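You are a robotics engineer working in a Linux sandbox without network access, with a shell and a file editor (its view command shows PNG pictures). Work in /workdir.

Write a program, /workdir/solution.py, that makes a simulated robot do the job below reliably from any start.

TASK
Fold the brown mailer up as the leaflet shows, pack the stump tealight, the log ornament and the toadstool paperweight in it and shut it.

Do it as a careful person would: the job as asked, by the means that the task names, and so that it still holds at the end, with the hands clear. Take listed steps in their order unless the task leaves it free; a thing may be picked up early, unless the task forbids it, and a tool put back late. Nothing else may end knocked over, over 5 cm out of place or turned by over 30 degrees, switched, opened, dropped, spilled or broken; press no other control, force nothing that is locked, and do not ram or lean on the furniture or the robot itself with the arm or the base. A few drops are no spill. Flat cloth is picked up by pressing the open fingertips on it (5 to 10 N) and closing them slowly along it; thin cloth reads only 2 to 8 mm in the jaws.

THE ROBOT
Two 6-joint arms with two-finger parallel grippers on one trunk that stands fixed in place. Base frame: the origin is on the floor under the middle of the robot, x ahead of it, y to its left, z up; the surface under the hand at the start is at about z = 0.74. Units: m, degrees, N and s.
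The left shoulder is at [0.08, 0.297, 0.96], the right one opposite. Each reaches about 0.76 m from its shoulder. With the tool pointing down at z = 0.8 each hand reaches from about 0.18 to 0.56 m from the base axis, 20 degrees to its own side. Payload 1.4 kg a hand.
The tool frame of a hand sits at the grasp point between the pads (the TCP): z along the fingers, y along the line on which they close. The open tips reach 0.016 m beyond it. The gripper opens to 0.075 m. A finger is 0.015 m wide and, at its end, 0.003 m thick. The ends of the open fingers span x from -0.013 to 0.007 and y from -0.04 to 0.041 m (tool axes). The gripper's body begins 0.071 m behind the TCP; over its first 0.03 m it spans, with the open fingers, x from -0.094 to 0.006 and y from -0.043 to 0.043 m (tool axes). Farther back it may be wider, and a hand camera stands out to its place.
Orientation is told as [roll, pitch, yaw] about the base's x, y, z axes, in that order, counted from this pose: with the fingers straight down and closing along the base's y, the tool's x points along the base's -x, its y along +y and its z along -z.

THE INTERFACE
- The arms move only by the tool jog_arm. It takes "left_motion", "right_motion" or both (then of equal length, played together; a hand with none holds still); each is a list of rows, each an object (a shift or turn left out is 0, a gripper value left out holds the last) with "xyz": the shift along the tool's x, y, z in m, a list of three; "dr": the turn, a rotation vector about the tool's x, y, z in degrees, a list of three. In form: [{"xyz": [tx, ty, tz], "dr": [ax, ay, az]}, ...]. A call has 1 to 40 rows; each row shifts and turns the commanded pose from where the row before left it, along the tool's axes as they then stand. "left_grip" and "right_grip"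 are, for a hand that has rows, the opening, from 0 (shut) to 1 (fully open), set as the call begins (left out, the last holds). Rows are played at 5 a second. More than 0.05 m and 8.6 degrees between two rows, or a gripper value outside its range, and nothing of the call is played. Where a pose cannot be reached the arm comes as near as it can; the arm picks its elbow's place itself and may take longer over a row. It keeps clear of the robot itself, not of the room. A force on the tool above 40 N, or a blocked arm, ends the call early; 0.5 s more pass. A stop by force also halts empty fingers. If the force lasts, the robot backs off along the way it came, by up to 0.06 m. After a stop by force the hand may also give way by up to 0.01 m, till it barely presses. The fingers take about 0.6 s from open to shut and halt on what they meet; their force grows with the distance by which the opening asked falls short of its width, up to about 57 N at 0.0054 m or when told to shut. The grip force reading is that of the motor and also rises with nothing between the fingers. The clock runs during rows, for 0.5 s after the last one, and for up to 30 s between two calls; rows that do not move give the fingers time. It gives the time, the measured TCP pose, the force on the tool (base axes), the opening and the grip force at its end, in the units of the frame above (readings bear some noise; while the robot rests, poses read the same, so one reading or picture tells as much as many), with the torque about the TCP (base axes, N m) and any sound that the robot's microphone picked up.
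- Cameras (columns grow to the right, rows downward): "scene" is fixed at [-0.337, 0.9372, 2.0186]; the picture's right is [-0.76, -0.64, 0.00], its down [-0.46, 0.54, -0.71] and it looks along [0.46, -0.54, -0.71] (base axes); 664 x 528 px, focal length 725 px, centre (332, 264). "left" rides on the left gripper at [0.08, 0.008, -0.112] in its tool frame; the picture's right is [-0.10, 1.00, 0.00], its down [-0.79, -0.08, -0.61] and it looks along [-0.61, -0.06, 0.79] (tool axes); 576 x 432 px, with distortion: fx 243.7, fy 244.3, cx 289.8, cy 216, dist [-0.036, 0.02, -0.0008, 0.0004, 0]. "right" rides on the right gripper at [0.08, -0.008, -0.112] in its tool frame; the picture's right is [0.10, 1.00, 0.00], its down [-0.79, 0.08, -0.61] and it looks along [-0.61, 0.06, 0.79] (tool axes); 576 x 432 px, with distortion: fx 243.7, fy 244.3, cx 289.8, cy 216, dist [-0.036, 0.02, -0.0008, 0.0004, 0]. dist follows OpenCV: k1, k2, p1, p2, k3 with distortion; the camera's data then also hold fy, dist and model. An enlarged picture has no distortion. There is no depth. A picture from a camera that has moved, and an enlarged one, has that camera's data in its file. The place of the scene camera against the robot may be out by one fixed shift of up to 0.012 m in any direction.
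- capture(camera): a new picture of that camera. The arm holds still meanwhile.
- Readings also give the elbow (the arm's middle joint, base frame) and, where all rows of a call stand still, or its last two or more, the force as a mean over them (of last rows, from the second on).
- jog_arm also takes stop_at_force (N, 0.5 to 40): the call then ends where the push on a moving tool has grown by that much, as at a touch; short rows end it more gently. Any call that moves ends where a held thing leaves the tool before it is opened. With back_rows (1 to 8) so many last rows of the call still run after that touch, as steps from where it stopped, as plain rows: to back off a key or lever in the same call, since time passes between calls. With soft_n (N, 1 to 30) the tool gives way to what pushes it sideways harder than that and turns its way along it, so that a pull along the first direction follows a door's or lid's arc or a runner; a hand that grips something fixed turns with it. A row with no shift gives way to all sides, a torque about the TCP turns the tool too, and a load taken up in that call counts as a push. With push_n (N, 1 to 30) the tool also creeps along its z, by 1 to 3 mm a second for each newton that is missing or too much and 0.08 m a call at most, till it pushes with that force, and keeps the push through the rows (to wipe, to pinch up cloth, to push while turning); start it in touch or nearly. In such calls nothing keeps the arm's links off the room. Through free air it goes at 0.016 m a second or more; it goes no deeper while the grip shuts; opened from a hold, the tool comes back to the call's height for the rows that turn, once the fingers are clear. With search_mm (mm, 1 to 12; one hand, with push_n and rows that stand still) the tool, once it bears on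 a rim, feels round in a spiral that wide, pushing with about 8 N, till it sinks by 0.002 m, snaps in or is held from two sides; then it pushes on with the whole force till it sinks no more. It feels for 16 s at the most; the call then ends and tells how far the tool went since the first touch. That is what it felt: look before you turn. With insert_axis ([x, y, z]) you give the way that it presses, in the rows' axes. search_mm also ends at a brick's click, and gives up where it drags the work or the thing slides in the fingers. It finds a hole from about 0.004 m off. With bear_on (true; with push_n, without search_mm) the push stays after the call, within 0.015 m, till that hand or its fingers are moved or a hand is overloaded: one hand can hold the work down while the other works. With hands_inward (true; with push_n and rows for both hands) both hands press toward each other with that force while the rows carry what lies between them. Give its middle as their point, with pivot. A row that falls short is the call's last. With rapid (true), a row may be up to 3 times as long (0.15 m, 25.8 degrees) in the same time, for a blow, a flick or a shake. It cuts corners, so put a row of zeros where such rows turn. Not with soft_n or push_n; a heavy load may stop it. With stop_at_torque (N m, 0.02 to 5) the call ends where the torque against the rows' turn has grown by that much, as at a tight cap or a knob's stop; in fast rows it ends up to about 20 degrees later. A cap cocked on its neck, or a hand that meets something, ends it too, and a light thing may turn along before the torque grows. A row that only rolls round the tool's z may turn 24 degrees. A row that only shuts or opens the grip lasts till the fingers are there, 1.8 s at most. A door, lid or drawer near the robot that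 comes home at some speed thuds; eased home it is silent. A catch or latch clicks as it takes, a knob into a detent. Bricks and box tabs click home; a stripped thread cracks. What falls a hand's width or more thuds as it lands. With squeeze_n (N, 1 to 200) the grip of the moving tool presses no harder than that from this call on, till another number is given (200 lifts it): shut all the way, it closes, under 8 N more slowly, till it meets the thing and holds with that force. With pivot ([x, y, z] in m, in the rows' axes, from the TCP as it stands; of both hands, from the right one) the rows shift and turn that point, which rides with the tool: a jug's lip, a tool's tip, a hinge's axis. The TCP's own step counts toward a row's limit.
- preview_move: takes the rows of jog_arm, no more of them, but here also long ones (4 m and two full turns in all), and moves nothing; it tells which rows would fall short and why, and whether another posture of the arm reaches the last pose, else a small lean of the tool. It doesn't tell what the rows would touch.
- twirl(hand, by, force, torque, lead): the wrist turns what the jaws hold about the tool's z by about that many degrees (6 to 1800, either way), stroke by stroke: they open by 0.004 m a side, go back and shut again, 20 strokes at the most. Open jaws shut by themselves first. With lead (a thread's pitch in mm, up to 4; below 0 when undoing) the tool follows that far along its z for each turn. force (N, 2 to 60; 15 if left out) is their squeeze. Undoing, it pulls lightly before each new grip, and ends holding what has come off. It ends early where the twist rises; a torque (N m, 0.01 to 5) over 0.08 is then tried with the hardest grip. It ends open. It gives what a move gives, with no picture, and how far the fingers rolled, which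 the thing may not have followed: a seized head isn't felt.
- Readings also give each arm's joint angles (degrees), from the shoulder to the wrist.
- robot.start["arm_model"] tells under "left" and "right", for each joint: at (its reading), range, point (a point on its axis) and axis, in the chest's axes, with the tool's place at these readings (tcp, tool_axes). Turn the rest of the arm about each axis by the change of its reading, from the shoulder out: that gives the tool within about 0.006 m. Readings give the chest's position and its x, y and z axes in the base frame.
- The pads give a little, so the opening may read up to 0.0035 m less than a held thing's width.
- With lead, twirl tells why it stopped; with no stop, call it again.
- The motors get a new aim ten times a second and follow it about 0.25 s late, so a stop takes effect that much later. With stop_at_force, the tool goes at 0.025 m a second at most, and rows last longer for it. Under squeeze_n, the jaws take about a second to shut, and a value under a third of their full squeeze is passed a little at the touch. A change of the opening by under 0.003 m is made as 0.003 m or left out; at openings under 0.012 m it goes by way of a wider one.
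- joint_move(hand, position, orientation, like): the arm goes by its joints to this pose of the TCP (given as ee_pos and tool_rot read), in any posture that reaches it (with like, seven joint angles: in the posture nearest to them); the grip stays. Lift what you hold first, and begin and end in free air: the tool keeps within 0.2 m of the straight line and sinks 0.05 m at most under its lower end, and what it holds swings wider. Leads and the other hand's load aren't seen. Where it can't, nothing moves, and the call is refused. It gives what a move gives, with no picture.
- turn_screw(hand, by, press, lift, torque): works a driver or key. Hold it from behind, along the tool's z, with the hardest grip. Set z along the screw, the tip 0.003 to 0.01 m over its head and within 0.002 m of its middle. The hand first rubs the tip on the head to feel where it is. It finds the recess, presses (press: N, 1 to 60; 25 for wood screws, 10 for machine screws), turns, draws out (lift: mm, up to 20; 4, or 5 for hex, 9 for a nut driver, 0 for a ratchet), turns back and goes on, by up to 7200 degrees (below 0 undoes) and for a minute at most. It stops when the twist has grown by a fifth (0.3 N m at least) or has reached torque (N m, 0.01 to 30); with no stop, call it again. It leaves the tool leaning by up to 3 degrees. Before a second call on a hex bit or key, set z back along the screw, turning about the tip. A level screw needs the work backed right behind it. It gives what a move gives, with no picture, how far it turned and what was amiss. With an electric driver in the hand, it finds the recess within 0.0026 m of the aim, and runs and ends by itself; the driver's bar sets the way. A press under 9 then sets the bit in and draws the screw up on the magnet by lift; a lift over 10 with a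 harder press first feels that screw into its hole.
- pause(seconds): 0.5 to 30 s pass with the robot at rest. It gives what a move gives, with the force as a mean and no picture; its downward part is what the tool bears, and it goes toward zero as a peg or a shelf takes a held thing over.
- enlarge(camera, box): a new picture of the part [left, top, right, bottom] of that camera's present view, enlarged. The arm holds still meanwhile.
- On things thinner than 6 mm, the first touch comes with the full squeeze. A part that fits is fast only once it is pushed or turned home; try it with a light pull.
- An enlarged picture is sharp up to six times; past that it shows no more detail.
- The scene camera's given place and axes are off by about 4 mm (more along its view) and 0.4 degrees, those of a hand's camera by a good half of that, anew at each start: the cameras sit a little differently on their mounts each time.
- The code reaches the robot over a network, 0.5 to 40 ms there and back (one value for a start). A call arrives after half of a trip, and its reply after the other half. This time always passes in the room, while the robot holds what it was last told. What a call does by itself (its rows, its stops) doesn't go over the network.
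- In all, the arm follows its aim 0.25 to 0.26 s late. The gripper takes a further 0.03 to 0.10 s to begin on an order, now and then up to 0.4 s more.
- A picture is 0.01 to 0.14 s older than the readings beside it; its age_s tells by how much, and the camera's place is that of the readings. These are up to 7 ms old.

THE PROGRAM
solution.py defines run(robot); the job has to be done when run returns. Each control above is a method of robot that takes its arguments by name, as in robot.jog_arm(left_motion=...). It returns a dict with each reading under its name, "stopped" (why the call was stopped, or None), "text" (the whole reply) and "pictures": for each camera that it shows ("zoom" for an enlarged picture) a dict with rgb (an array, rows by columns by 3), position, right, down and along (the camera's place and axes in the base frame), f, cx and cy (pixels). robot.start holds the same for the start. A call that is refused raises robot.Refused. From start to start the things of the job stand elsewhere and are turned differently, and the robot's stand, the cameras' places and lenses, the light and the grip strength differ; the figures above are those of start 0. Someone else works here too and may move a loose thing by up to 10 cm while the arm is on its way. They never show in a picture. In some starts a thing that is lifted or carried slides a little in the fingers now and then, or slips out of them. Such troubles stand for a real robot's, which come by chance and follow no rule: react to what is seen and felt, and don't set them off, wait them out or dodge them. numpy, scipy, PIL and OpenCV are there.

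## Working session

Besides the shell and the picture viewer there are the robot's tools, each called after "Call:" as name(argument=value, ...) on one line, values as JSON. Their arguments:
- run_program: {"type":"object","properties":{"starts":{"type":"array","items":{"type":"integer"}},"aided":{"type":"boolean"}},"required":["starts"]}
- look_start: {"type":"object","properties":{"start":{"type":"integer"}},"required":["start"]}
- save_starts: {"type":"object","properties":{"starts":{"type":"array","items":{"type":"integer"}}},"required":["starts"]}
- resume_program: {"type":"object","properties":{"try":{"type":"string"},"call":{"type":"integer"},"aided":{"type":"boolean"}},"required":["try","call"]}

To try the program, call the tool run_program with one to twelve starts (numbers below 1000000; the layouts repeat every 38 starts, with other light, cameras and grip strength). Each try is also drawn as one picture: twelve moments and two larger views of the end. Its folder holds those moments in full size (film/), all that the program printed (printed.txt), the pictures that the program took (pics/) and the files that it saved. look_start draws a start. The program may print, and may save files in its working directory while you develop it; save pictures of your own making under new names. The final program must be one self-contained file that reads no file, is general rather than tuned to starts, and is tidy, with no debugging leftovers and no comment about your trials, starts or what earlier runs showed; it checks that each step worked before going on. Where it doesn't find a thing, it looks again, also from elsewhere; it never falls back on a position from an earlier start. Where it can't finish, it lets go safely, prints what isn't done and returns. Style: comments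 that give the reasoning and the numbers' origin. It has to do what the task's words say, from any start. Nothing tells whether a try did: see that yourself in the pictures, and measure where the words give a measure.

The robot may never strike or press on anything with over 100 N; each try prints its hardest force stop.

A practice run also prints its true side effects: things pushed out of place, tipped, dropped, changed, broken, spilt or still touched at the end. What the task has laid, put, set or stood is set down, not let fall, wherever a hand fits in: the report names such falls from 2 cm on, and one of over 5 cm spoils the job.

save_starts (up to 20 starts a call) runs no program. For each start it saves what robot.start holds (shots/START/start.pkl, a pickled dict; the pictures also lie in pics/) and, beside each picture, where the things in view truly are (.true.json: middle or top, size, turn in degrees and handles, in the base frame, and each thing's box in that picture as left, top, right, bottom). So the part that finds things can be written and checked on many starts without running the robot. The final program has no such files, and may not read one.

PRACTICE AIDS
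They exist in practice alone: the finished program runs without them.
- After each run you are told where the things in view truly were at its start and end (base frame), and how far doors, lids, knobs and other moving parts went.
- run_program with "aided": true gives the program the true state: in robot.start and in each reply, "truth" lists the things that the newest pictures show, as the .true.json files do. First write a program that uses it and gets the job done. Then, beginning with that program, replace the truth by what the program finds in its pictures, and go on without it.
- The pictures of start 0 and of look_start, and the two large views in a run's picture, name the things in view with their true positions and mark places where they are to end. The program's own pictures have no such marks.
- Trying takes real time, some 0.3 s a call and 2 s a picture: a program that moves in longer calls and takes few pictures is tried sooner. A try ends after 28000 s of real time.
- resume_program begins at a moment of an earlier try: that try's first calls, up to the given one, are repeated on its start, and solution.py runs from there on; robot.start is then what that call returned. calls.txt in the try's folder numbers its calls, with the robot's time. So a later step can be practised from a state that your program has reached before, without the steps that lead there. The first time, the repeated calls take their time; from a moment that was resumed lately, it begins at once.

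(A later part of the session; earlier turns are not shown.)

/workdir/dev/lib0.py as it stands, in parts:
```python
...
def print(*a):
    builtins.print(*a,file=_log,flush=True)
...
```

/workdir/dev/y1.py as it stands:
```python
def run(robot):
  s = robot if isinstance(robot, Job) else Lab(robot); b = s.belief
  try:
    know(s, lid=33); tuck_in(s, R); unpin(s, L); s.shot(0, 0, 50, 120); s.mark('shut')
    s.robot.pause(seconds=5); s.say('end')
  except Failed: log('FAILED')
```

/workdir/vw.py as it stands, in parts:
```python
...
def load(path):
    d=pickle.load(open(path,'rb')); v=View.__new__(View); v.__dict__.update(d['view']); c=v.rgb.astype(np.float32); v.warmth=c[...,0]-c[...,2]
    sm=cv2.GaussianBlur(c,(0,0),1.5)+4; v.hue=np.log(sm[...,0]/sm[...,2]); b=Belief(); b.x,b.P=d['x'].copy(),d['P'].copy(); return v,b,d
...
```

View /workdir/v/a.png

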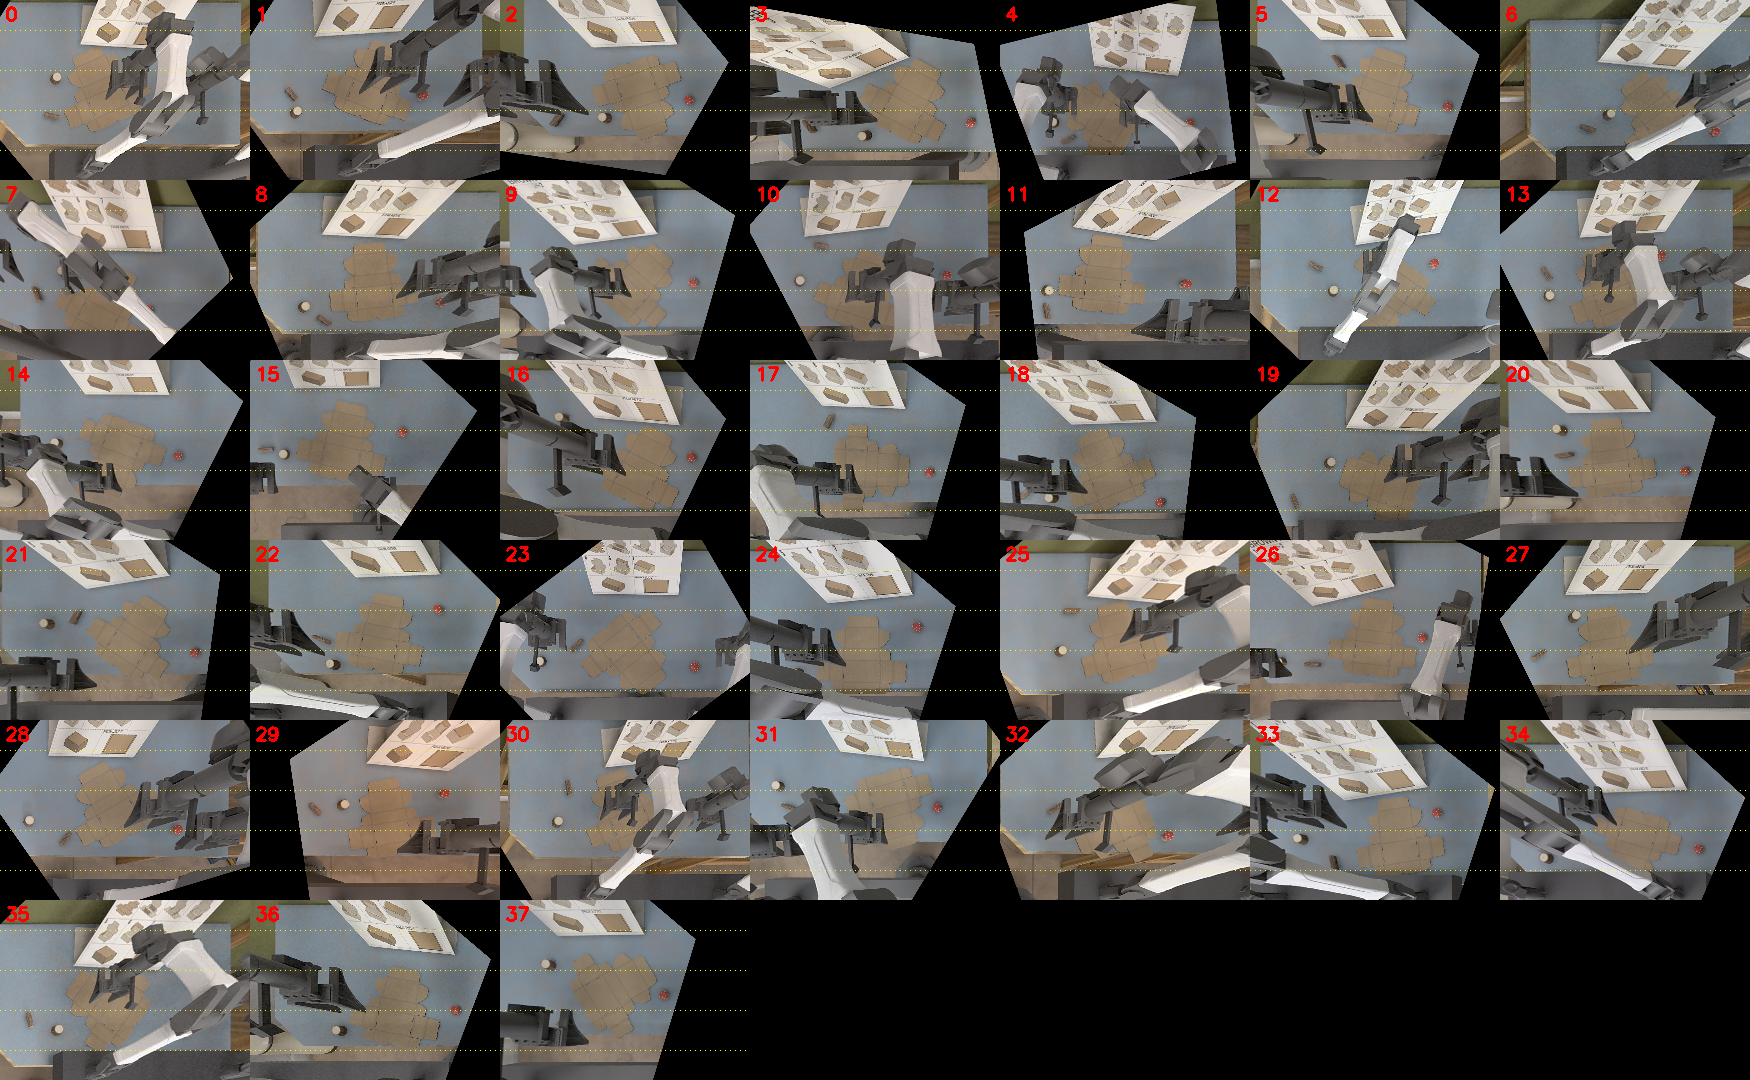

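```bash
cd /workdir && python3 - <<'E'
import json,glob,numpy as np,cv2
for k in range(38):
    d=json.load(open(f'shots/{k}/pics/000_scene.true.json'))
    for t in d['things']:
        if t['name']=='resin scale' or (k==0 and not t['name'].startswith('brown')): print(k,t)
tiles=[]
for k in range(38):
  for cam in ('left','right'):
    d=json.load(open(f'shots/{k}/pics/000_{cam}.true.json')); im=cv2.imread(f'shots/{k}/pics/000_{cam}.png')
    for t in d['things']:
        if t['name'].startswith('brown'): continue
        l,tp,r,b=t['box']
        if r-l>48 and l>5 and tp>5 and r<570 and b<425:
            c=((l+r)//2,(tp+b)//2); h=int(max(r-l,b-tp)*.7)
            tiles.append((t['name'],cv2.resize(cv2.getRectSubPix(im,(2*h,2*h),c),(160,160),interpolation=cv2.INTER_CUBIC)))
tiles.sort(key=lambda t:t[0]); print(len(tiles)); T=[t[1] for t in tiles][:40]
while len(T)%8: T.append(T[0]*0)
cv2.imwrite('v/a.png',np.vstack([np.hstack(T[k:k+8]) for k in range(0,len(T),8)]))
E
```

```text
0 {'name': 'stump tealight', 'centre': [0.555, 0.38, 0.75], 'size': [0.051, 0.051, 0.02], 'yaw': -37.0, 'tilt': 0, 'foot_top_z': [0.74, 0.76], 'box': [177, 338, 200, 362]}
0 {'name': 'log ornament', 'centre': [0.369, 0.401, 0.75], 'size': [0.07, 0.021, 0.02], 'yaw': -105.0, 'tilt': 0, 'foot_top_z': [0.74, 0.76], 'box': [223, 389, 258, 415]}
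0 {'name': 'toadstool paperweight', 'centre': [0.46, -0.317, 0.75], 'size': [0.046, 0.045, 0.02], 'yaw': 6.0, 'tilt': 0, 'foot_top_z': [0.74, 0.76]}
12 {'name': 'resin scale', 'centre': [0.38, -0.77, 0.887], 'size': [0.17, 0.22, 0.018], 'yaw': -90.0, 'tilt': 0, 'foot_top_z': [0.878, 0.896], 'box': [498, 88, 593, 134]}
23 {'name': 'resin scale', 'centre': [0.38, -0.77, 0.887], 'size': [0.17, 0.22, 0.018], 'yaw': -90.0, 'tilt': 0, 'foot_top_z': [0.878, 0.896]}
25 {'name': 'resin scale', 'centre': [0.38, -0.72, 0.887], 'size': [0.17, 0.22, 0.018], 'yaw': -90.0, 'tilt': 0, 'foot_top_z': [0.878, 0.896], 'box': [384, 102, 465, 135]}
26 {'name': 'resin scale', 'centre': [0.43, -0.67, 0.887], 'size': [0.17, 0.22, 0.018], 'yaw': -90.0, 'tilt': 0, 'foot_top_z': [0.878, 0.896]}Traceback (most recent call last):
  File "<stdin>", line 12, in <module>
KeyError: 'box'
```

View /workdir/v/a.png

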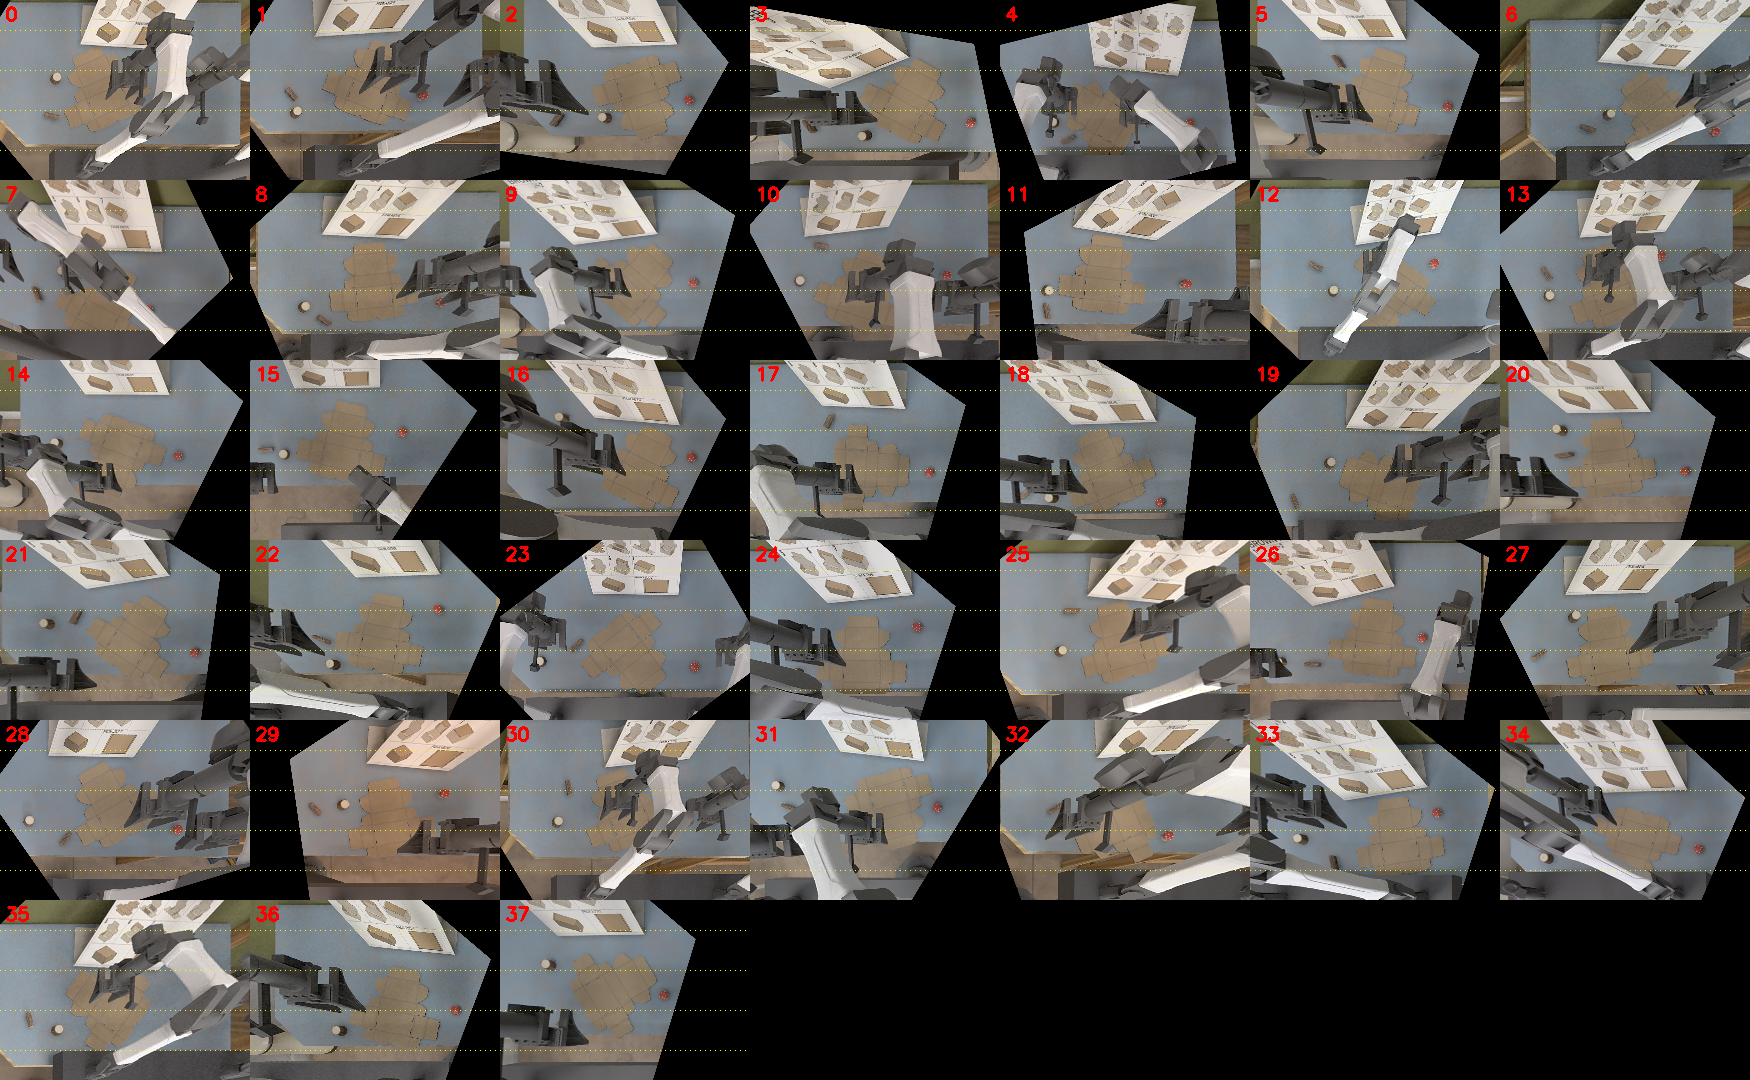

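```bash
cd /workdir && ls && ls src dev && wc -l src/* dev/y0.py dev/x0.py dev/y1.py && cat build.sh resume.sh
```

```text
L
LL
LS
__pycache__
build.sh
col.py
dev
dry.py
fit0.py
fit1.py
fit2.py
fit3.py
fits.pkl
geo.py
model.py
mont.py
pics
rect.py
resume.sh
runs
sheet.py
shots
solution.py
src
start0
t1.py
t2.py
t_find.py
t_probe.py
t_stiff.py
t_table.py
v
vw.py
dev:
e1.py
e2.py
e3.py
e4.py
e5.py
kin.py
lib0.py
mailer.py
x0.py
x1.py
x2.py
x3.py
x4.py
x5.py
y0.py
y0_053.py
y1.py

src:
a_geom.py
b_belief.py
c_vision.py
d_motion.py
e_job.py
  209 src/a_geom.py
  120 src/b_belief.py
  213 src/c_vision.py
  179 src/d_motion.py
  102 src/e_job.py
  225 dev/y0.py
   79 dev/x0.py
    6 dev/y1.py
 1133 total
#!/bin/bash
# usage: build.sh devfile...   (no argument: the final program)
cd /workdir; cat src/*.py > solution.py; if [ $# -gt 0 ]; then cat dev/x0.py >> solution.py; for f in "$@"; do cat dev/$f.py >> solution.py; done; fi; python3 -m py_compile solution.py
#!/bin/bash
# usage: resume.sh runprefix mark|callnumber devfile...
cd /workdir; r=$(ls -d runs/$1* | head -1); m=$2; shift; shift; ./build.sh "$@"
python3 - <<F
import zlib,base64,pickle
if '$m'.isdigit():
    f=open('$r/states.pkl','rb'); b=None
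    while True:
        try: n,x=pickle.load(f)
        except EOFError: break
        if n==int('$m'): b=x
else: b=open('$r/mark_$m.pkl','rb').read()
open('solution.py','a').write('\nSTATE=%r\n'%base64.b64encode(zlib.compress(b)))
print('$r','call',pickle.loads(b)['call'])
F
```

```bash
cd /workdir && cat src/a_geom.py src/b_belief.py
```

```text
import cv2
import numpy as np
from scipy.ndimage import gaussian_filter1d, map_coordinates

# Lengths are in mm and angles in degrees everywhere but at the robot's interface.

# ------------------------------------------------------------------ rotations

UP = np.array([0., 0., 1.])
DOWNWARD = np.diag([-1., 1., -1.])      # the tool's axes at roll = pitch = yaw = 0


def turn(vector):
    """Rotation matrix of a rotation vector."""
    return cv2.Rodrigues(np.radians(np.asarray(vector, float)))[0]


def turn_vector(R):
    return np.degrees(cv2.Rodrigues(np.ascontiguousarray(R))[0][:, 0])


def rx(angle):
    return turn((angle, 0, 0))


def ry(angle):
    return turn((0, angle, 0))


def rz(angle):
    return turn((0, 0, angle))


def cos(angle):
    return np.cos(np.radians(angle))


def sin(angle):
    return np.sin(np.radians(angle))


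def wrap(angle):
    return (angle + 180) % 360 - 180


def unit(v):
    return v / np.linalg.norm(v, axis=-1, keepdims=True)


def cross(a, b):
    """np.cross for single vectors, without its overhead."""
    return np.array([a[1] * b[2] - a[2] * b[1], a[2] * b[0] - a[0] * b[2], a[0] * b[1] - a[1] * b[0]])


def attitude(yaw, lean=0, roll=0):
    """Tool axes. The fingers' fins point toward yaw and the camera sits opposite; lean
    swings the tips toward yaw, roll swings them toward yaw + 90."""
    return rz(yaw) @ rx(roll) @ ry(-lean) @ DOWNWARD


def blend(a, b, share):
    """The pose that lies this share of the way from a to b."""
    return a[0] + share * (b[0] - a[0]), a[1] @ turn(share * turn_vector(a[1].T @ b[1]))


# ------------------------------------------------------------------- the arms

HANDS = ('left', 'right')
SIDE = {'left': 1, 'right': -1}
# Link sizes and joint ranges are those of robot.start["arm_model"], the ranges less 2 degrees.
# The elbow is also kept bent: near full stretch it cannot follow its command.
WRIST = np.array([-44., 0., -166.3])    # where the last two axes meet, in the tool frame
UPPER_ARM, FOREARM, WRIST_LINK = 264., 252.3, 74.
JOINT_RANGE = np.array([[-145, 145], [-88, 118], [25, 175], [-88, 88], [-88, 88], [-118, 118]])


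def joints(hand, p, R):
    """Angles, points and axes of the six joints for a tool pose; None if it is out of reach."""
    wrist = p + R @ WRIST
    foot = np.array([60., 300. * SIDE[hand], 960.])
    swing = np.arctan2(wrist[1] - foot[1], wrist[0] - foot[0])
    out = np.array([np.cos(swing), np.sin(swing), 0.])
    across = np.array([-out[1], out[0], 0.])
    z = R[:, 2]
    link_pitch = np.arctan2(z @ out, z[2]) % (2 * np.pi)
    link = np.sin(link_pitch) * out + np.cos(link_pitch) * UP
    fifth = cross(link, across)
    shoulder, fourth = foot + 20 * out, wrist - WRIST_LINK * link
    span = fourth - shoulder
    length = np.linalg.norm(span)
    cosine = (UPPER_ARM ** 2 + length ** 2 - FOREARM ** 2) / (2 * UPPER_ARM * length)
    if abs(cosine) > 1:
        return None
    upper_pitch = np.arctan2(span @ out, span[2]) - np.arccos(cosine)
    elbow = shoulder + UPPER_ARM * (np.sin(upper_pitch) * out + np.cos(upper_pitch) * UP)
    fore = fourth - elbow
    fore_pitch = np.arctan2(fore @ out, fore[2]) % (2 * np.pi) + np.radians(13.76)   # the forearm's crank
    spin = np.arctan2(-R[:, 0] @ cross(z, fifth), -R[:, 0] @ fifth)
    angles = np.degrees([swing, upper_pitch, fore_pitch - upper_pitch, link_pitch - fore_pitch,
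                         np.arcsin(np.clip(z @ across, -1, 1)), spin])
    return (angles, np.array([foot, shoulder, elbow, fourth, wrist, wrist]),
            np.array([UP, across, across, across, fifth, z]))


def joint_margin(hand, p, R):
    """Degrees left to the nearest joint limit."""
    solution = joints(hand, p, R)
    if solution is None:
        return -99.
    return np.minimum(solution[0] - JOINT_RANGE[:, 0], JOINT_RANGE[:, 1] - solution[0]).min()


def block(x0, x1, y0, y1, z0, z1):
    return np.array([[x, y, z] for x in (x0, x1) for y in (y0, y1) for z in (z0, z1)], float)


def fingers(opening):
    """The fingers and their carrier as convex pieces in the tool frame."""
    def cut(side, z, x0, x1, thickness):
        return [[x, side * (opening / 2 + y), z] for x in (x0, x1) for y in (0, thickness)]
    pieces = [block(-94, 6, -43, 43, -92, -68)]
    for s in (1, -1):
        pieces.append(np.array(cut(s, 16, -7, 5, 2.5) + cut(s, -10, -28, 6, 7) + cut(s, -42, -58, 6, 19), float))
        pieces.append(np.array(cut(s, -42, -58, 6, 19) + cut(s, -58, -96, 6, 19) + cut(s, -68, -96, 6, 19), float))
    return pieces


# ----------------------------------------------------------------- the mailer

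# The blank, measured on enlarged pictures of it lying flat. Its frame has the origin on the
# table under the middle of the base, u along the base's length and v toward the lid.
TABLE = 740.
CARD = 3.


def cut_blank():
    """name: (parent panel, a point of the crease, its axis, outline), parents first."""
    def symmetric(half):
        return half + [(-u, v) for u, v in half][::-1]
    ear = [(89.8, 56.5), (137, 56.5), (141, 60.5), (141, 95.5), (116, 110.5), (89.8, 110.5)]
    wing = [(82.2, 116), (90, 116), (98, 119.5), (106, 125), (119, 139), (133, 160), (133, 194), (82.2, 211)]
    outer = [(93.3, -55.3), (152.3, -55.3), (152.3, 55.3), (93.3, 55.3)]
    top = [(152.3, -52), (159, -51.5), (159, 51.5), (152.3, 52)]
    inner = [(159, -51.5), (217.5, -48.8), (217.5, 48.8), (159, 51.5)]
    tuck = [(78, 218), (78, 249), (76.3, 257.4), (71.6, 264.6), (64.4, 269.3), (56, 271)]
    front = [(3.5, -103.5), (8, -107), (10, -113), (91.3, -113), (91.3, -54)]
    panels = {'base': (None, (0, 0), (0, 0), symmetric([(93.3, -54), (93.3, 54)])),
              'front': ('base', (0, -54), (-1, 0), symmetric(front)),
              'back': ('base', (0, 54), (1, 0), symmetric([(91.3, 54), (91.3, 113)])),
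              'lid': ('back', (0, 113), (1, 0), symmetric([(82.5, 113), (82.5, 218)])),
              'tuck': ('lid', (0, 218), (1, 0), symmetric(tuck))}
    for end, s in (('+', 1), ('-', -1)):
        for name, parent, crease, outline, flip in (
                ('front ear', 'front', 89.8, ear, -1), ('back ear', 'back', 89.8, ear, 1),
                ('wing', 'lid', 82.2, wing, 1), ('outer', 'base', 93.3, outer, 1),
                ('top', 'outer' + end, 152.3, top, 1), ('inner', 'top' + end, 159, inner, 1)):
            panels[name + end] = (parent, (s * crease, 0), (0, -s), [(s * u, flip * v) for u, v in outline][::s * flip])
    return {name: (parent, np.array([*point, 0.]), np.array([*axis, 0.]), np.array(outline, float))
            for name, (parent, point, axis, outline) in panels.items()}


PANELS = cut_blank()
CREASES = list(PANELS)[1:]
SLOTS = [np.array([(u - 2.2, v - 11), (u - 2.2, v + 11), (u + 2.2, v + 11), (u + 2.2, v - 11)])
         for u in (-87.3, 87.3) for v in (-28.5, 28.5)]


def fold(angles):
    """Per panel the (R, t) that carries a point of the flat blank's mid-plane into the mailer's frame."""
    placed = {'base': (np.eye(3), UP * CARD / 2)}
    for name in CREASES:
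        parent, point, axis, _ = PANELS[name]
        (R, t), Q = placed[parent], turn(axis * angles.get(name, 0))
        placed[name] = R @ Q, R @ (point - Q @ point) + t
    return placed


def within(outline, points):
    a, b = outline[None], np.roll(outline, -1, 0)[None]
    x, y = points[:, :1], points[:, 1:2]
    with np.errstate(divide='ignore', invalid='ignore'):
        left_of = x < a[..., 0] + (y - a[..., 1]) * (b[..., 0] - a[..., 0]) / (b[..., 1] - a[..., 1])
    return (((a[..., 1] > y) != (b[..., 1] > y)) & left_of).sum(1) % 2 == 1


def rim(outline, step=4.):
    """Points along an anticlockwise outline, and the outward normal at each."""
    points, normals = [], []
    for a, b in zip(outline, np.roll(outline, -1, 0)):
        count = max(1, round(np.linalg.norm(b - a) / step))
        points += [a + (b - a) * (i + .5) / count for i in range(count)]
        normals += [unit(b - a) @ [[0, -1], [1, 0]]] * count
    return np.array(points), np.array(normals)


def cut_edges():
    """Per panel, points on its cut edges with their outward normals."""
    edges = {}
    for name, (*_, outline) in PANELS.items():
        points, normals = rim(outline)
        cut = ~np.any([within(other[3], points + .6 * normals) for other in PANELS.values()], 0)
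        if name.startswith('inner'):        # the tabs stand out of this edge
            cut &= ~((abs(points[:, 0]) > 217) & (abs(abs(points[:, 1]) - 29) < 12))
        parts = [(points[cut], normals[cut])] + [rim(slot) for slot in SLOTS if name == 'base']
        edges[name] = tuple(np.pad(np.concatenate(part), ((0, 0), (0, 1))) for part in zip(*parts))
    return edges


EDGES = cut_edges()


# ------------------------------------------------- what is known of the errors

def tool_reading(reply, hand):
    roll, pitch, yaw = reply[hand + '_tool_rot']
    return np.array(reply[hand + '_ee_pos']) * 1000, rz(yaw) @ ry(pitch) @ rx(roll) @ DOWNWARD


def hinge_twist(point, axis):
    """(w, v) such that a point X moves by w x X + v for each degree about this axis."""
    return np.radians(np.r_[axis, cross(point, axis)])


class Belief:
    """A Gaussian over the arms' and cameras' errors, the mailer's place and its crease angles.

    The hands lie several degrees off their readings, mostly through offsets of the joints and
    flex under the arm's weight. Every picture of the mailer, whose shape is known, measures that."""

    def __init__(self):
        terms = [('scene', 0, [5, 5, 7, .5, .5, .5]),           # shift and turn, as the cameras are specified
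                 ('jitter', 0, [1] * 6),                        # what is left over, anew for each picture
                 ('mailer', 0, [300, 300, 180]),
                 ('creases', 0, [.2] * len(CREASES))]
        for hand in HANDS:
            terms += [(hand + ' offset', 0, [3] * 6),
                      (hand + ' flex', [0, .05, 0, .55, .75, 2], [.01, .1, .1, .3, .3, 1]),     # degrees per N m
                      (hand + ' foot', [0, 0, 0, 0, -.6, 0], [9, 7, 5, .4, .4, .01]),
                      (hand + ' mount', 0, [1.5, 1.5, 2.5, .2, .2, .2])]
        self.at, means, spreads = {}, [], []
        for name, mean, spread in terms:
            self.at[name] = slice(len(means), len(means) + len(spread))
            means += list(np.broadcast_to(mean, len(spread)))
            spreads += spread
        self.x, self.P = np.array(means, float), np.diag(np.square(spreads))

    def index(self, crease):
        return self.at['creases'].start + CREASES.index(crease)

    def reset(self, where, mean, spread):
        """Forget these terms and start them anew."""
        where = np.atleast_1d(np.arange(len(self.x))[where])
        self.P[where, :] = self.P[:, where] = 0
        self.x[where], self.P[where, where] = mean, np.square(spread)

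    def loosen(self, where, spread):
        where = np.atleast_1d(np.arange(len(self.x))[where])
        self.P[where, where] += np.square(spread)

    def angles(self, x=None):
        return dict(zip(CREASES, (self.x if x is None else x)[self.at['creases']]))

    def frame(self, x=None):
        """The mailer's (R, t) in the base frame."""
        cx, cy, yaw = (self.x if x is None else x)[self.at['mailer']]
        return rz(yaw), np.array([cx, cy, TABLE])

    def arm_error(self, hand, p, R, x):
        """The rigid motion (Q, t) from the read to the true hand, and its twists by the terms."""
        twists = np.zeros((len(x), 6))
        solution = joints(hand, p, R)
        if solution is None:
            return np.eye(3), np.zeros(3), twists
        _, points, axes = solution
        # The links' weights in N, where they act, and the last joint that carries each.
        weights = ((14.4, points[1:3].mean(0), 1), (9.6, points[2:4].mean(0), 2), (4.6, points[3:5].mean(0), 3),
                   (3.9, points[4], 4), (7.4, p + R @ [-40, 0, -100], 5))
        foot = x[self.at[hand + ' foot']]
        Q = turn(foot[3:])
        t = points[0] - Q @ points[0] + foot[:3]
        twists[self.at[hand + ' foot']] = np.r_[np.eye(6)[3:], [hinge_twist(points[0], a) for a in np.eye(3)]]
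        for j, (offset, flex) in enumerate(zip(x[self.at[hand + ' offset']], x[self.at[hand + ' flex']])):
            torque = sum(-w * cross(c - points[j], UP) @ axes[j] for w, c, last in weights if last >= j) / 1000
            twist = hinge_twist(Q @ points[j] + t, Q @ axes[j])
            twists[self.at[hand + ' offset'].start + j] = twist
            twists[self.at[hand + ' flex'].start + j] = twist * torque
            step = turn(axes[j] * (offset + flex * torque))
            Q, t = Q @ step, t + Q @ (points[j] - step @ points[j])
        return Q, t, twists

    def true_pose(self, hand, p, R):
        Q, t, _ = self.arm_error(hand, p, R, self.x)
        return Q @ p + t, Q @ R

    def read_pose(self, hand, p, R):
        """The reading at which the hand truly has this pose."""
        guess = p, R
        for _ in range(4):
            Q, t, _ = self.arm_error(hand, *guess, self.x)
            guess = Q.T @ (p - t), Q.T @ R
        return guess

    def camera(self, view, x):
        """The true place and axes of a view's camera, and their twists by the terms."""
        if view.name == 'scene':
            Q, t, twists = np.eye(3), np.zeros(3), np.zeros((len(x), 6))
        else:
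            Q, t, twists = self.arm_error(view.name, *view.tool, x)
        c, R = Q @ view.position + t, Q @ view.axes
        for term in ('scene' if view.name == 'scene' else view.name + ' mount', 'jitter'):
            error = x[self.at[term]]
            c, R = c + R @ error[:3], R @ turn(error[3:])
            twists[self.at[term]] = np.r_[np.c_[np.zeros((3, 3)), R.T], [hinge_twist(c, a) for a in R.T]]
        return c, R, twists

    def panels(self, x):
        """Per panel its (R, t) in the base frame and its twists by the terms."""
        M, origin = self.frame(x)
        twists = np.zeros((len(x), 6))
        twists[self.at['mailer']] = [*np.eye(6)[3:5], hinge_twist(origin, UP)]
        placed = {}
        for name, (R, t) in fold(self.angles(x)).items():
            R, t = M @ R, M @ t + origin
            parent, point, axis, _ = PANELS[name]
            if parent:
                twists = placed[parent][2].copy()
                twists[self.index(name)] = hinge_twist(R @ point + t, R @ axis)
            placed[name] = R, t, twists
        return placed
```

```bash
cd /workdir && cat src/c_vision.py
```

```text
# -------------------------------------------------------------------- pictures

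class View:
    """One picture with its camera's data."""

    def __init__(self, name, picture, reply):
        self.name, self.rgb = name, picture['rgb']
        self.height, self.width = self.rgb.shape[:2]
        self.focal = np.array([picture['f'], picture.get('fy', picture['f'])])
        self.centre = np.array([picture['cx'], picture['cy']])
        self.distortion = picture.get('dist', (0, 0, 0, 0))
        self.position = np.array(picture['position']) * 1000
        U, _, V = np.linalg.svd(np.stack([picture['right'], picture['down'], picture['along']], 1))
        self.axes = U @ V
        # Card is brown. Red less blue is linear in the light, so it places an edge without bias;
        # their ratio ignores shadows, so it tells regions apart.
        colour = self.rgb.astype(np.float32)
        self.warmth = colour[..., 0] - colour[..., 2]
        smooth = cv2.GaussianBlur(colour, (0, 0), 1.5) + 4
        self.hue = np.log(smooth[..., 0] / smooth[..., 2])
        self.hidden = np.zeros((self.height, self.width), np.uint8)
        if name != 'scene':
            self.tool = p, R = tool_reading(reply, name)
            for piece in fingers(reply[name + '_width'] * 1000):
                self.hide(piece @ R.T + p, self.position, self.axes, 4)

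    def pixels(self, local):
        """Pixels of points given in the camera's axes."""
        depth = np.maximum(local[..., 2], 10)
        x, y = local[..., 0] / depth, local[..., 1] / depth
        k1, k2, p1, p2 = self.distortion[:4]
        r2 = np.minimum(x * x + y * y, 4)
        gain = 1 + k1 * r2 + k2 * r2 * r2
        bent = [x * gain + 2 * p1 * x * y + p2 * (r2 + 2 * x * x), y * gain + p1 * (r2 + 2 * y * y) + 2 * p2 * x * y]
        return np.stack(bent, -1) * self.focal + self.centre

    def hide(self, piece, c, R, margin):
        """Mark the pixels that a convex piece covers, widened by a margin in mm."""
        local = (piece - c) @ R
        if local[:, 2].max() > 10:
            hull = cv2.convexHull(self.pixels(local).clip(-9000, 9000).astype(np.int32))
            cv2.fillConvexPoly(self.hidden, hull, 1)
            cv2.polylines(self.hidden, [hull], True, 1, 1 + int(2 * margin * self.focal[0] / max(local[:, 2].max(), 100)))

    def shows(self, uv):
        """Which pixels lie in the picture and are not covered by the robot."""
        inside = (uv > 3).all(-1) & (uv[..., 0] < self.width - 4) & (uv[..., 1] < self.height - 4)
        return inside & (self.lookup(self.hidden, uv) == 0)

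    def lookup(self, image, uv):
        return image[(uv[..., 1] + .5).astype(int).clip(0, self.height - 1),
                     (uv[..., 0] + .5).astype(int).clip(0, self.width - 1)]


def card_hits(placed, c, points, skip):
    """Along the rays from c through the points (at 1), the nearest hit on a panel other than skip."""
    nearest = np.full(len(points), np.inf)
    for name, (R, t, _) in placed.items():
        eye, rays = (c - t) @ R, (points - c) @ R
        with np.errstate(divide='ignore', invalid='ignore'):
            reach = -eye[2] / rays[:, 2]
        outline = PANELS[name][3]
        spot = eye[:2] + np.nan_to_num(reach, posinf=0, neginf=0)[:, None] * rays[:, :2]
        hit = (reach > 0) & (skip != name) & (spot > outline.min(0)).all(1) & (spot < outline.max(0)).all(1)
        hit[hit] = within(outline, spot[hit])
        nearest[hit] = np.minimum(nearest[hit], reach[hit])
    return nearest


class Outline:
    """The mailer's edges as a view should show them, given the terms x."""

    def __init__(self, belief, view, x):
        c, axes, camera_twists = belief.camera(view, x)
        placed = belief.panels(x)
        points, normals, tangents, names = [], [], [], []
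        for name, (R, t, _) in placed.items():
            p, n = EDGES[name]
            facing = UP * np.sign((c - t) @ R[:, 2])        # take the rim of the face that is seen
            points.append((p + facing * CARD / 2) @ R.T + t)
            normals.append(n @ R.T)
            tangents.append(np.cross(n, UP) @ R.T)
            names += [name] * len(p)
        points, normals, tangents = map(np.concatenate, (points, normals, tangents))
        names = np.array(names)
        local = (points - c) @ axes
        uv = view.pixels(local)
        seen = view.shows(uv) & (local[:, 2] > 20)
        behind = np.full(len(points), np.inf)
        behind[seen] = card_hits(placed, c, points[seen] + 1.5 * normals[seen], names[seen])
        gap = (behind - 1) * np.linalg.norm(local, axis=1)
        seen &= gap > -1
        points, normals, tangents, local = points[seen], normals[seen], tangents[seen], local[seen]
        self.uv, self.names = uv[seen], names[seen]
        self.on_card = np.isfinite(behind[seen])
        self.along = unit(view.pixels(local + tangents @ axes) - self.uv)
        self.out = self.along @ [[0, -1], [1, 0]]
        self.out *= np.sign(((view.pixels(local + normals @ axes) - self.uv) * self.out).sum(1))[:, None]
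        # Where the dark cut face is turned to the camera, the picture darkens outward whatever lies behind.
        self.either_way = self.on_card & ((unit(c - points) * normals).sum(1) < .25)
        # Pixels by which each point moves for a unit of each term.
        self.shift = np.zeros((len(points), 2, len(x)))
        for k in (0, 1):
            slope = np.stack([view.pixels(local + .5 * a)[:, k] - view.pixels(local - .5 * a)[:, k] for a in axes], 1)
            wrench = np.c_[np.cross(points, slope), slope]
            for name, (*_, twists) in placed.items():
                mine = self.names == name
                self.shift[mine, k] = wrench[mine] @ (twists - camera_twists).T
        self.slope = np.einsum('ik,ikn->in', self.out, self.shift)

    def spread(self, P):
        """How far the edges may lie from their expected place, in pixels."""
        return np.sqrt(((self.slope @ P) * self.slope).sum(1))

    def search(self, view, reach):
        """Offsets of the edges found across the outline within reach pixels, and their weights."""
        image = cv2.GaussianBlur(view.warmth, (0, 0), max(.7, reach / 10))
        steps = np.arange(-reach, reach + .1, .5)
        spots = self.uv[:, None] + self.out[:, None] * steps[None, :, None]
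        profile = sum(map_coordinates(image, (spots + k * self.along[:, None]).T[::-1], order=1, mode='nearest').T
                      for k in (-1.5, 0, 1.5))
        drop = -gaussian_filter1d(profile, 1.2, axis=1, order=1)
        drop[self.either_way] = abs(drop[self.either_way])
        rows = np.arange(len(drop))
        best = np.argmax(drop * np.exp(-.5 * (steps / reach) ** 2), 1).clip(1, len(steps) - 2)
        before, peak, after = (drop[rows, best + k] for k in (-1, 0, 1))
        offset = steps[best] + .5 * np.clip(.5 * (before - after) / np.minimum(before - 2 * peak + after, -1e-6), -1, 1)
        strong = max(np.percentile(peak, 70), 1e-3) * np.where(self.on_card, .4, .8)
        return offset, np.clip(peak / strong, 0, 1) ** 2


def lock_on(belief, view, x, rng):
    """Find the outline roughly: try guesses drawn from the belief and narrow down on the best."""
    P = belief.P
    for _ in range(8):
        outline = Outline(belief, view, x)
        free = np.flatnonzero(~outline.on_card)[::2]
        if len(free) < 15:
            break
        band = np.percentile(outline.spread(P), 70)
        if band < 2:
            break
        values, vectors = np.linalg.eigh(P)
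        guesses = rng.standard_normal((1200, len(x))) @ (vectors * np.sqrt(values.clip(0))).T
        guesses[0] = 0
        uv = outline.uv[free] + (guesses @ outline.shift[free].reshape(-1, len(x)).T).reshape(len(guesses), -1, 2)
        step = outline.out[free] * np.clip(band / 2, 3, 14)
        contrast = view.lookup(view.hue, uv - step) - view.lookup(view.hue, uv + step)
        score = (np.clip(contrast / .6, -1, 1) * view.shows(uv)).sum(1)
        best = guesses[np.argsort(-score)[:40]]
        # Keep only what moves the outline, so that unseen terms stay at their means.
        J = outline.slope[free]
        gain = np.linalg.solve(np.linalg.inv(belief.P) + J.T @ J / len(free) * 25, J.T @ J / len(free) * 25)
        x = belief.x + gain @ (x + best[:10].mean(0) - belief.x)
        P = .6 * np.cov(best.T) + .12 * P
    return x


def fit_outline(belief, view, x, reaches):
    """Iterated Kalman update on the outline's edges. Returns the terms, their covariance, the
    outline and for each of its points how well the picture bears it out (0 to 1)."""
    prior = np.linalg.inv(belief.P)
    for reach in reaches:
        outline = Outline(belief, view, x)
        if len(outline.uv) < 20:
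            return None
        offset, strength = outline.search(view, reach)
        J, step = outline.slope, np.zeros(len(x))
        tolerance = max(.7, reach / 5)
        for _ in range(6):
            support = strength / (1 + ((offset - J @ step) / (1.5 * tolerance)) ** 2) ** 2
            weight = support / (1.2 * tolerance) ** 2
            information = prior + J.T @ (J * weight[:, None])
            step = np.linalg.solve(information, J.T @ (weight * offset) + prior @ (belief.x - x))
        x = x + step
    return x, np.linalg.inv(information), outline, support


def table_map(belief, view, image, grid, z=TABLE):
    """An image as it falls on a level plane, sampled at the grid's (x, y), and where it is seen."""
    c, R, _ = belief.camera(view, belief.x)
    local = (np.dstack([grid, np.full(grid.shape[:2], z)]) - c) @ R
    uv = view.pixels(local).astype(np.float32)
    return cv2.remap(image, uv[..., 0], uv[..., 1], cv2.INTER_LINEAR), view.shows(uv) & (local[..., 2] > 20)


def find_blank(belief, view):
    """The flat blank's (x, y, yaw) and the share of its outline that the view bears out."""
    cell, half = 4., 72
    grid = np.stack(np.meshgrid(np.arange(-100, 960, cell), np.arange(-640, 680, cell), indexing='ij'), -1)
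    hue, seen = table_map(belief, view, view.hue, grid, TABLE + CARD)
    points, normals = (np.concatenate([edges[k] for edges in EDGES.values()])[:, :2] for k in (0, 1))
    free = ~np.any([within(panel[3], points + 8 * normals) for panel in PANELS.values()], 0)
    points, normals = points[free][::2], normals[free][::2]
    # Contrast across the outline for 24 directions, so that trying a place is a sum of shifted maps.
    contrast = []
    for direction in range(0, 360, 15):
        dx, dy = round(2 * cos(direction)), round(2 * sin(direction))
        inner, outer = (np.roll(hue, (s * dx, s * dy), (0, 1)) for s in (1, -1))
        contrast.append(np.clip((inner - outer) / .6, -1, 1) * seen)
    rows, columns = hue.shape[0] - 2 * half, hue.shape[1] - 2 * half
    best = (-1, None)
    for yaw in range(-180, 180, 3):
        R = rz(yaw)[:2, :2]
        corners = np.round(points @ R.T / cell).astype(int) + half
        turned = normals @ R.T
        directions = np.round(np.degrees(np.arctan2(turned[:, 1], turned[:, 0])) / 15).astype(int) % 24
        score = sum(contrast[d][i:i + rows, j:j + columns] for (i, j), d in zip(corners.clip(0, 2 * half), directions))
        i, j = np.unravel_index(score.argmax(), score.shape)
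        best = max(best, (score[i, j] / len(points), (*grid[i + half, j + half], yaw)))
    return best[1], best[0]
```

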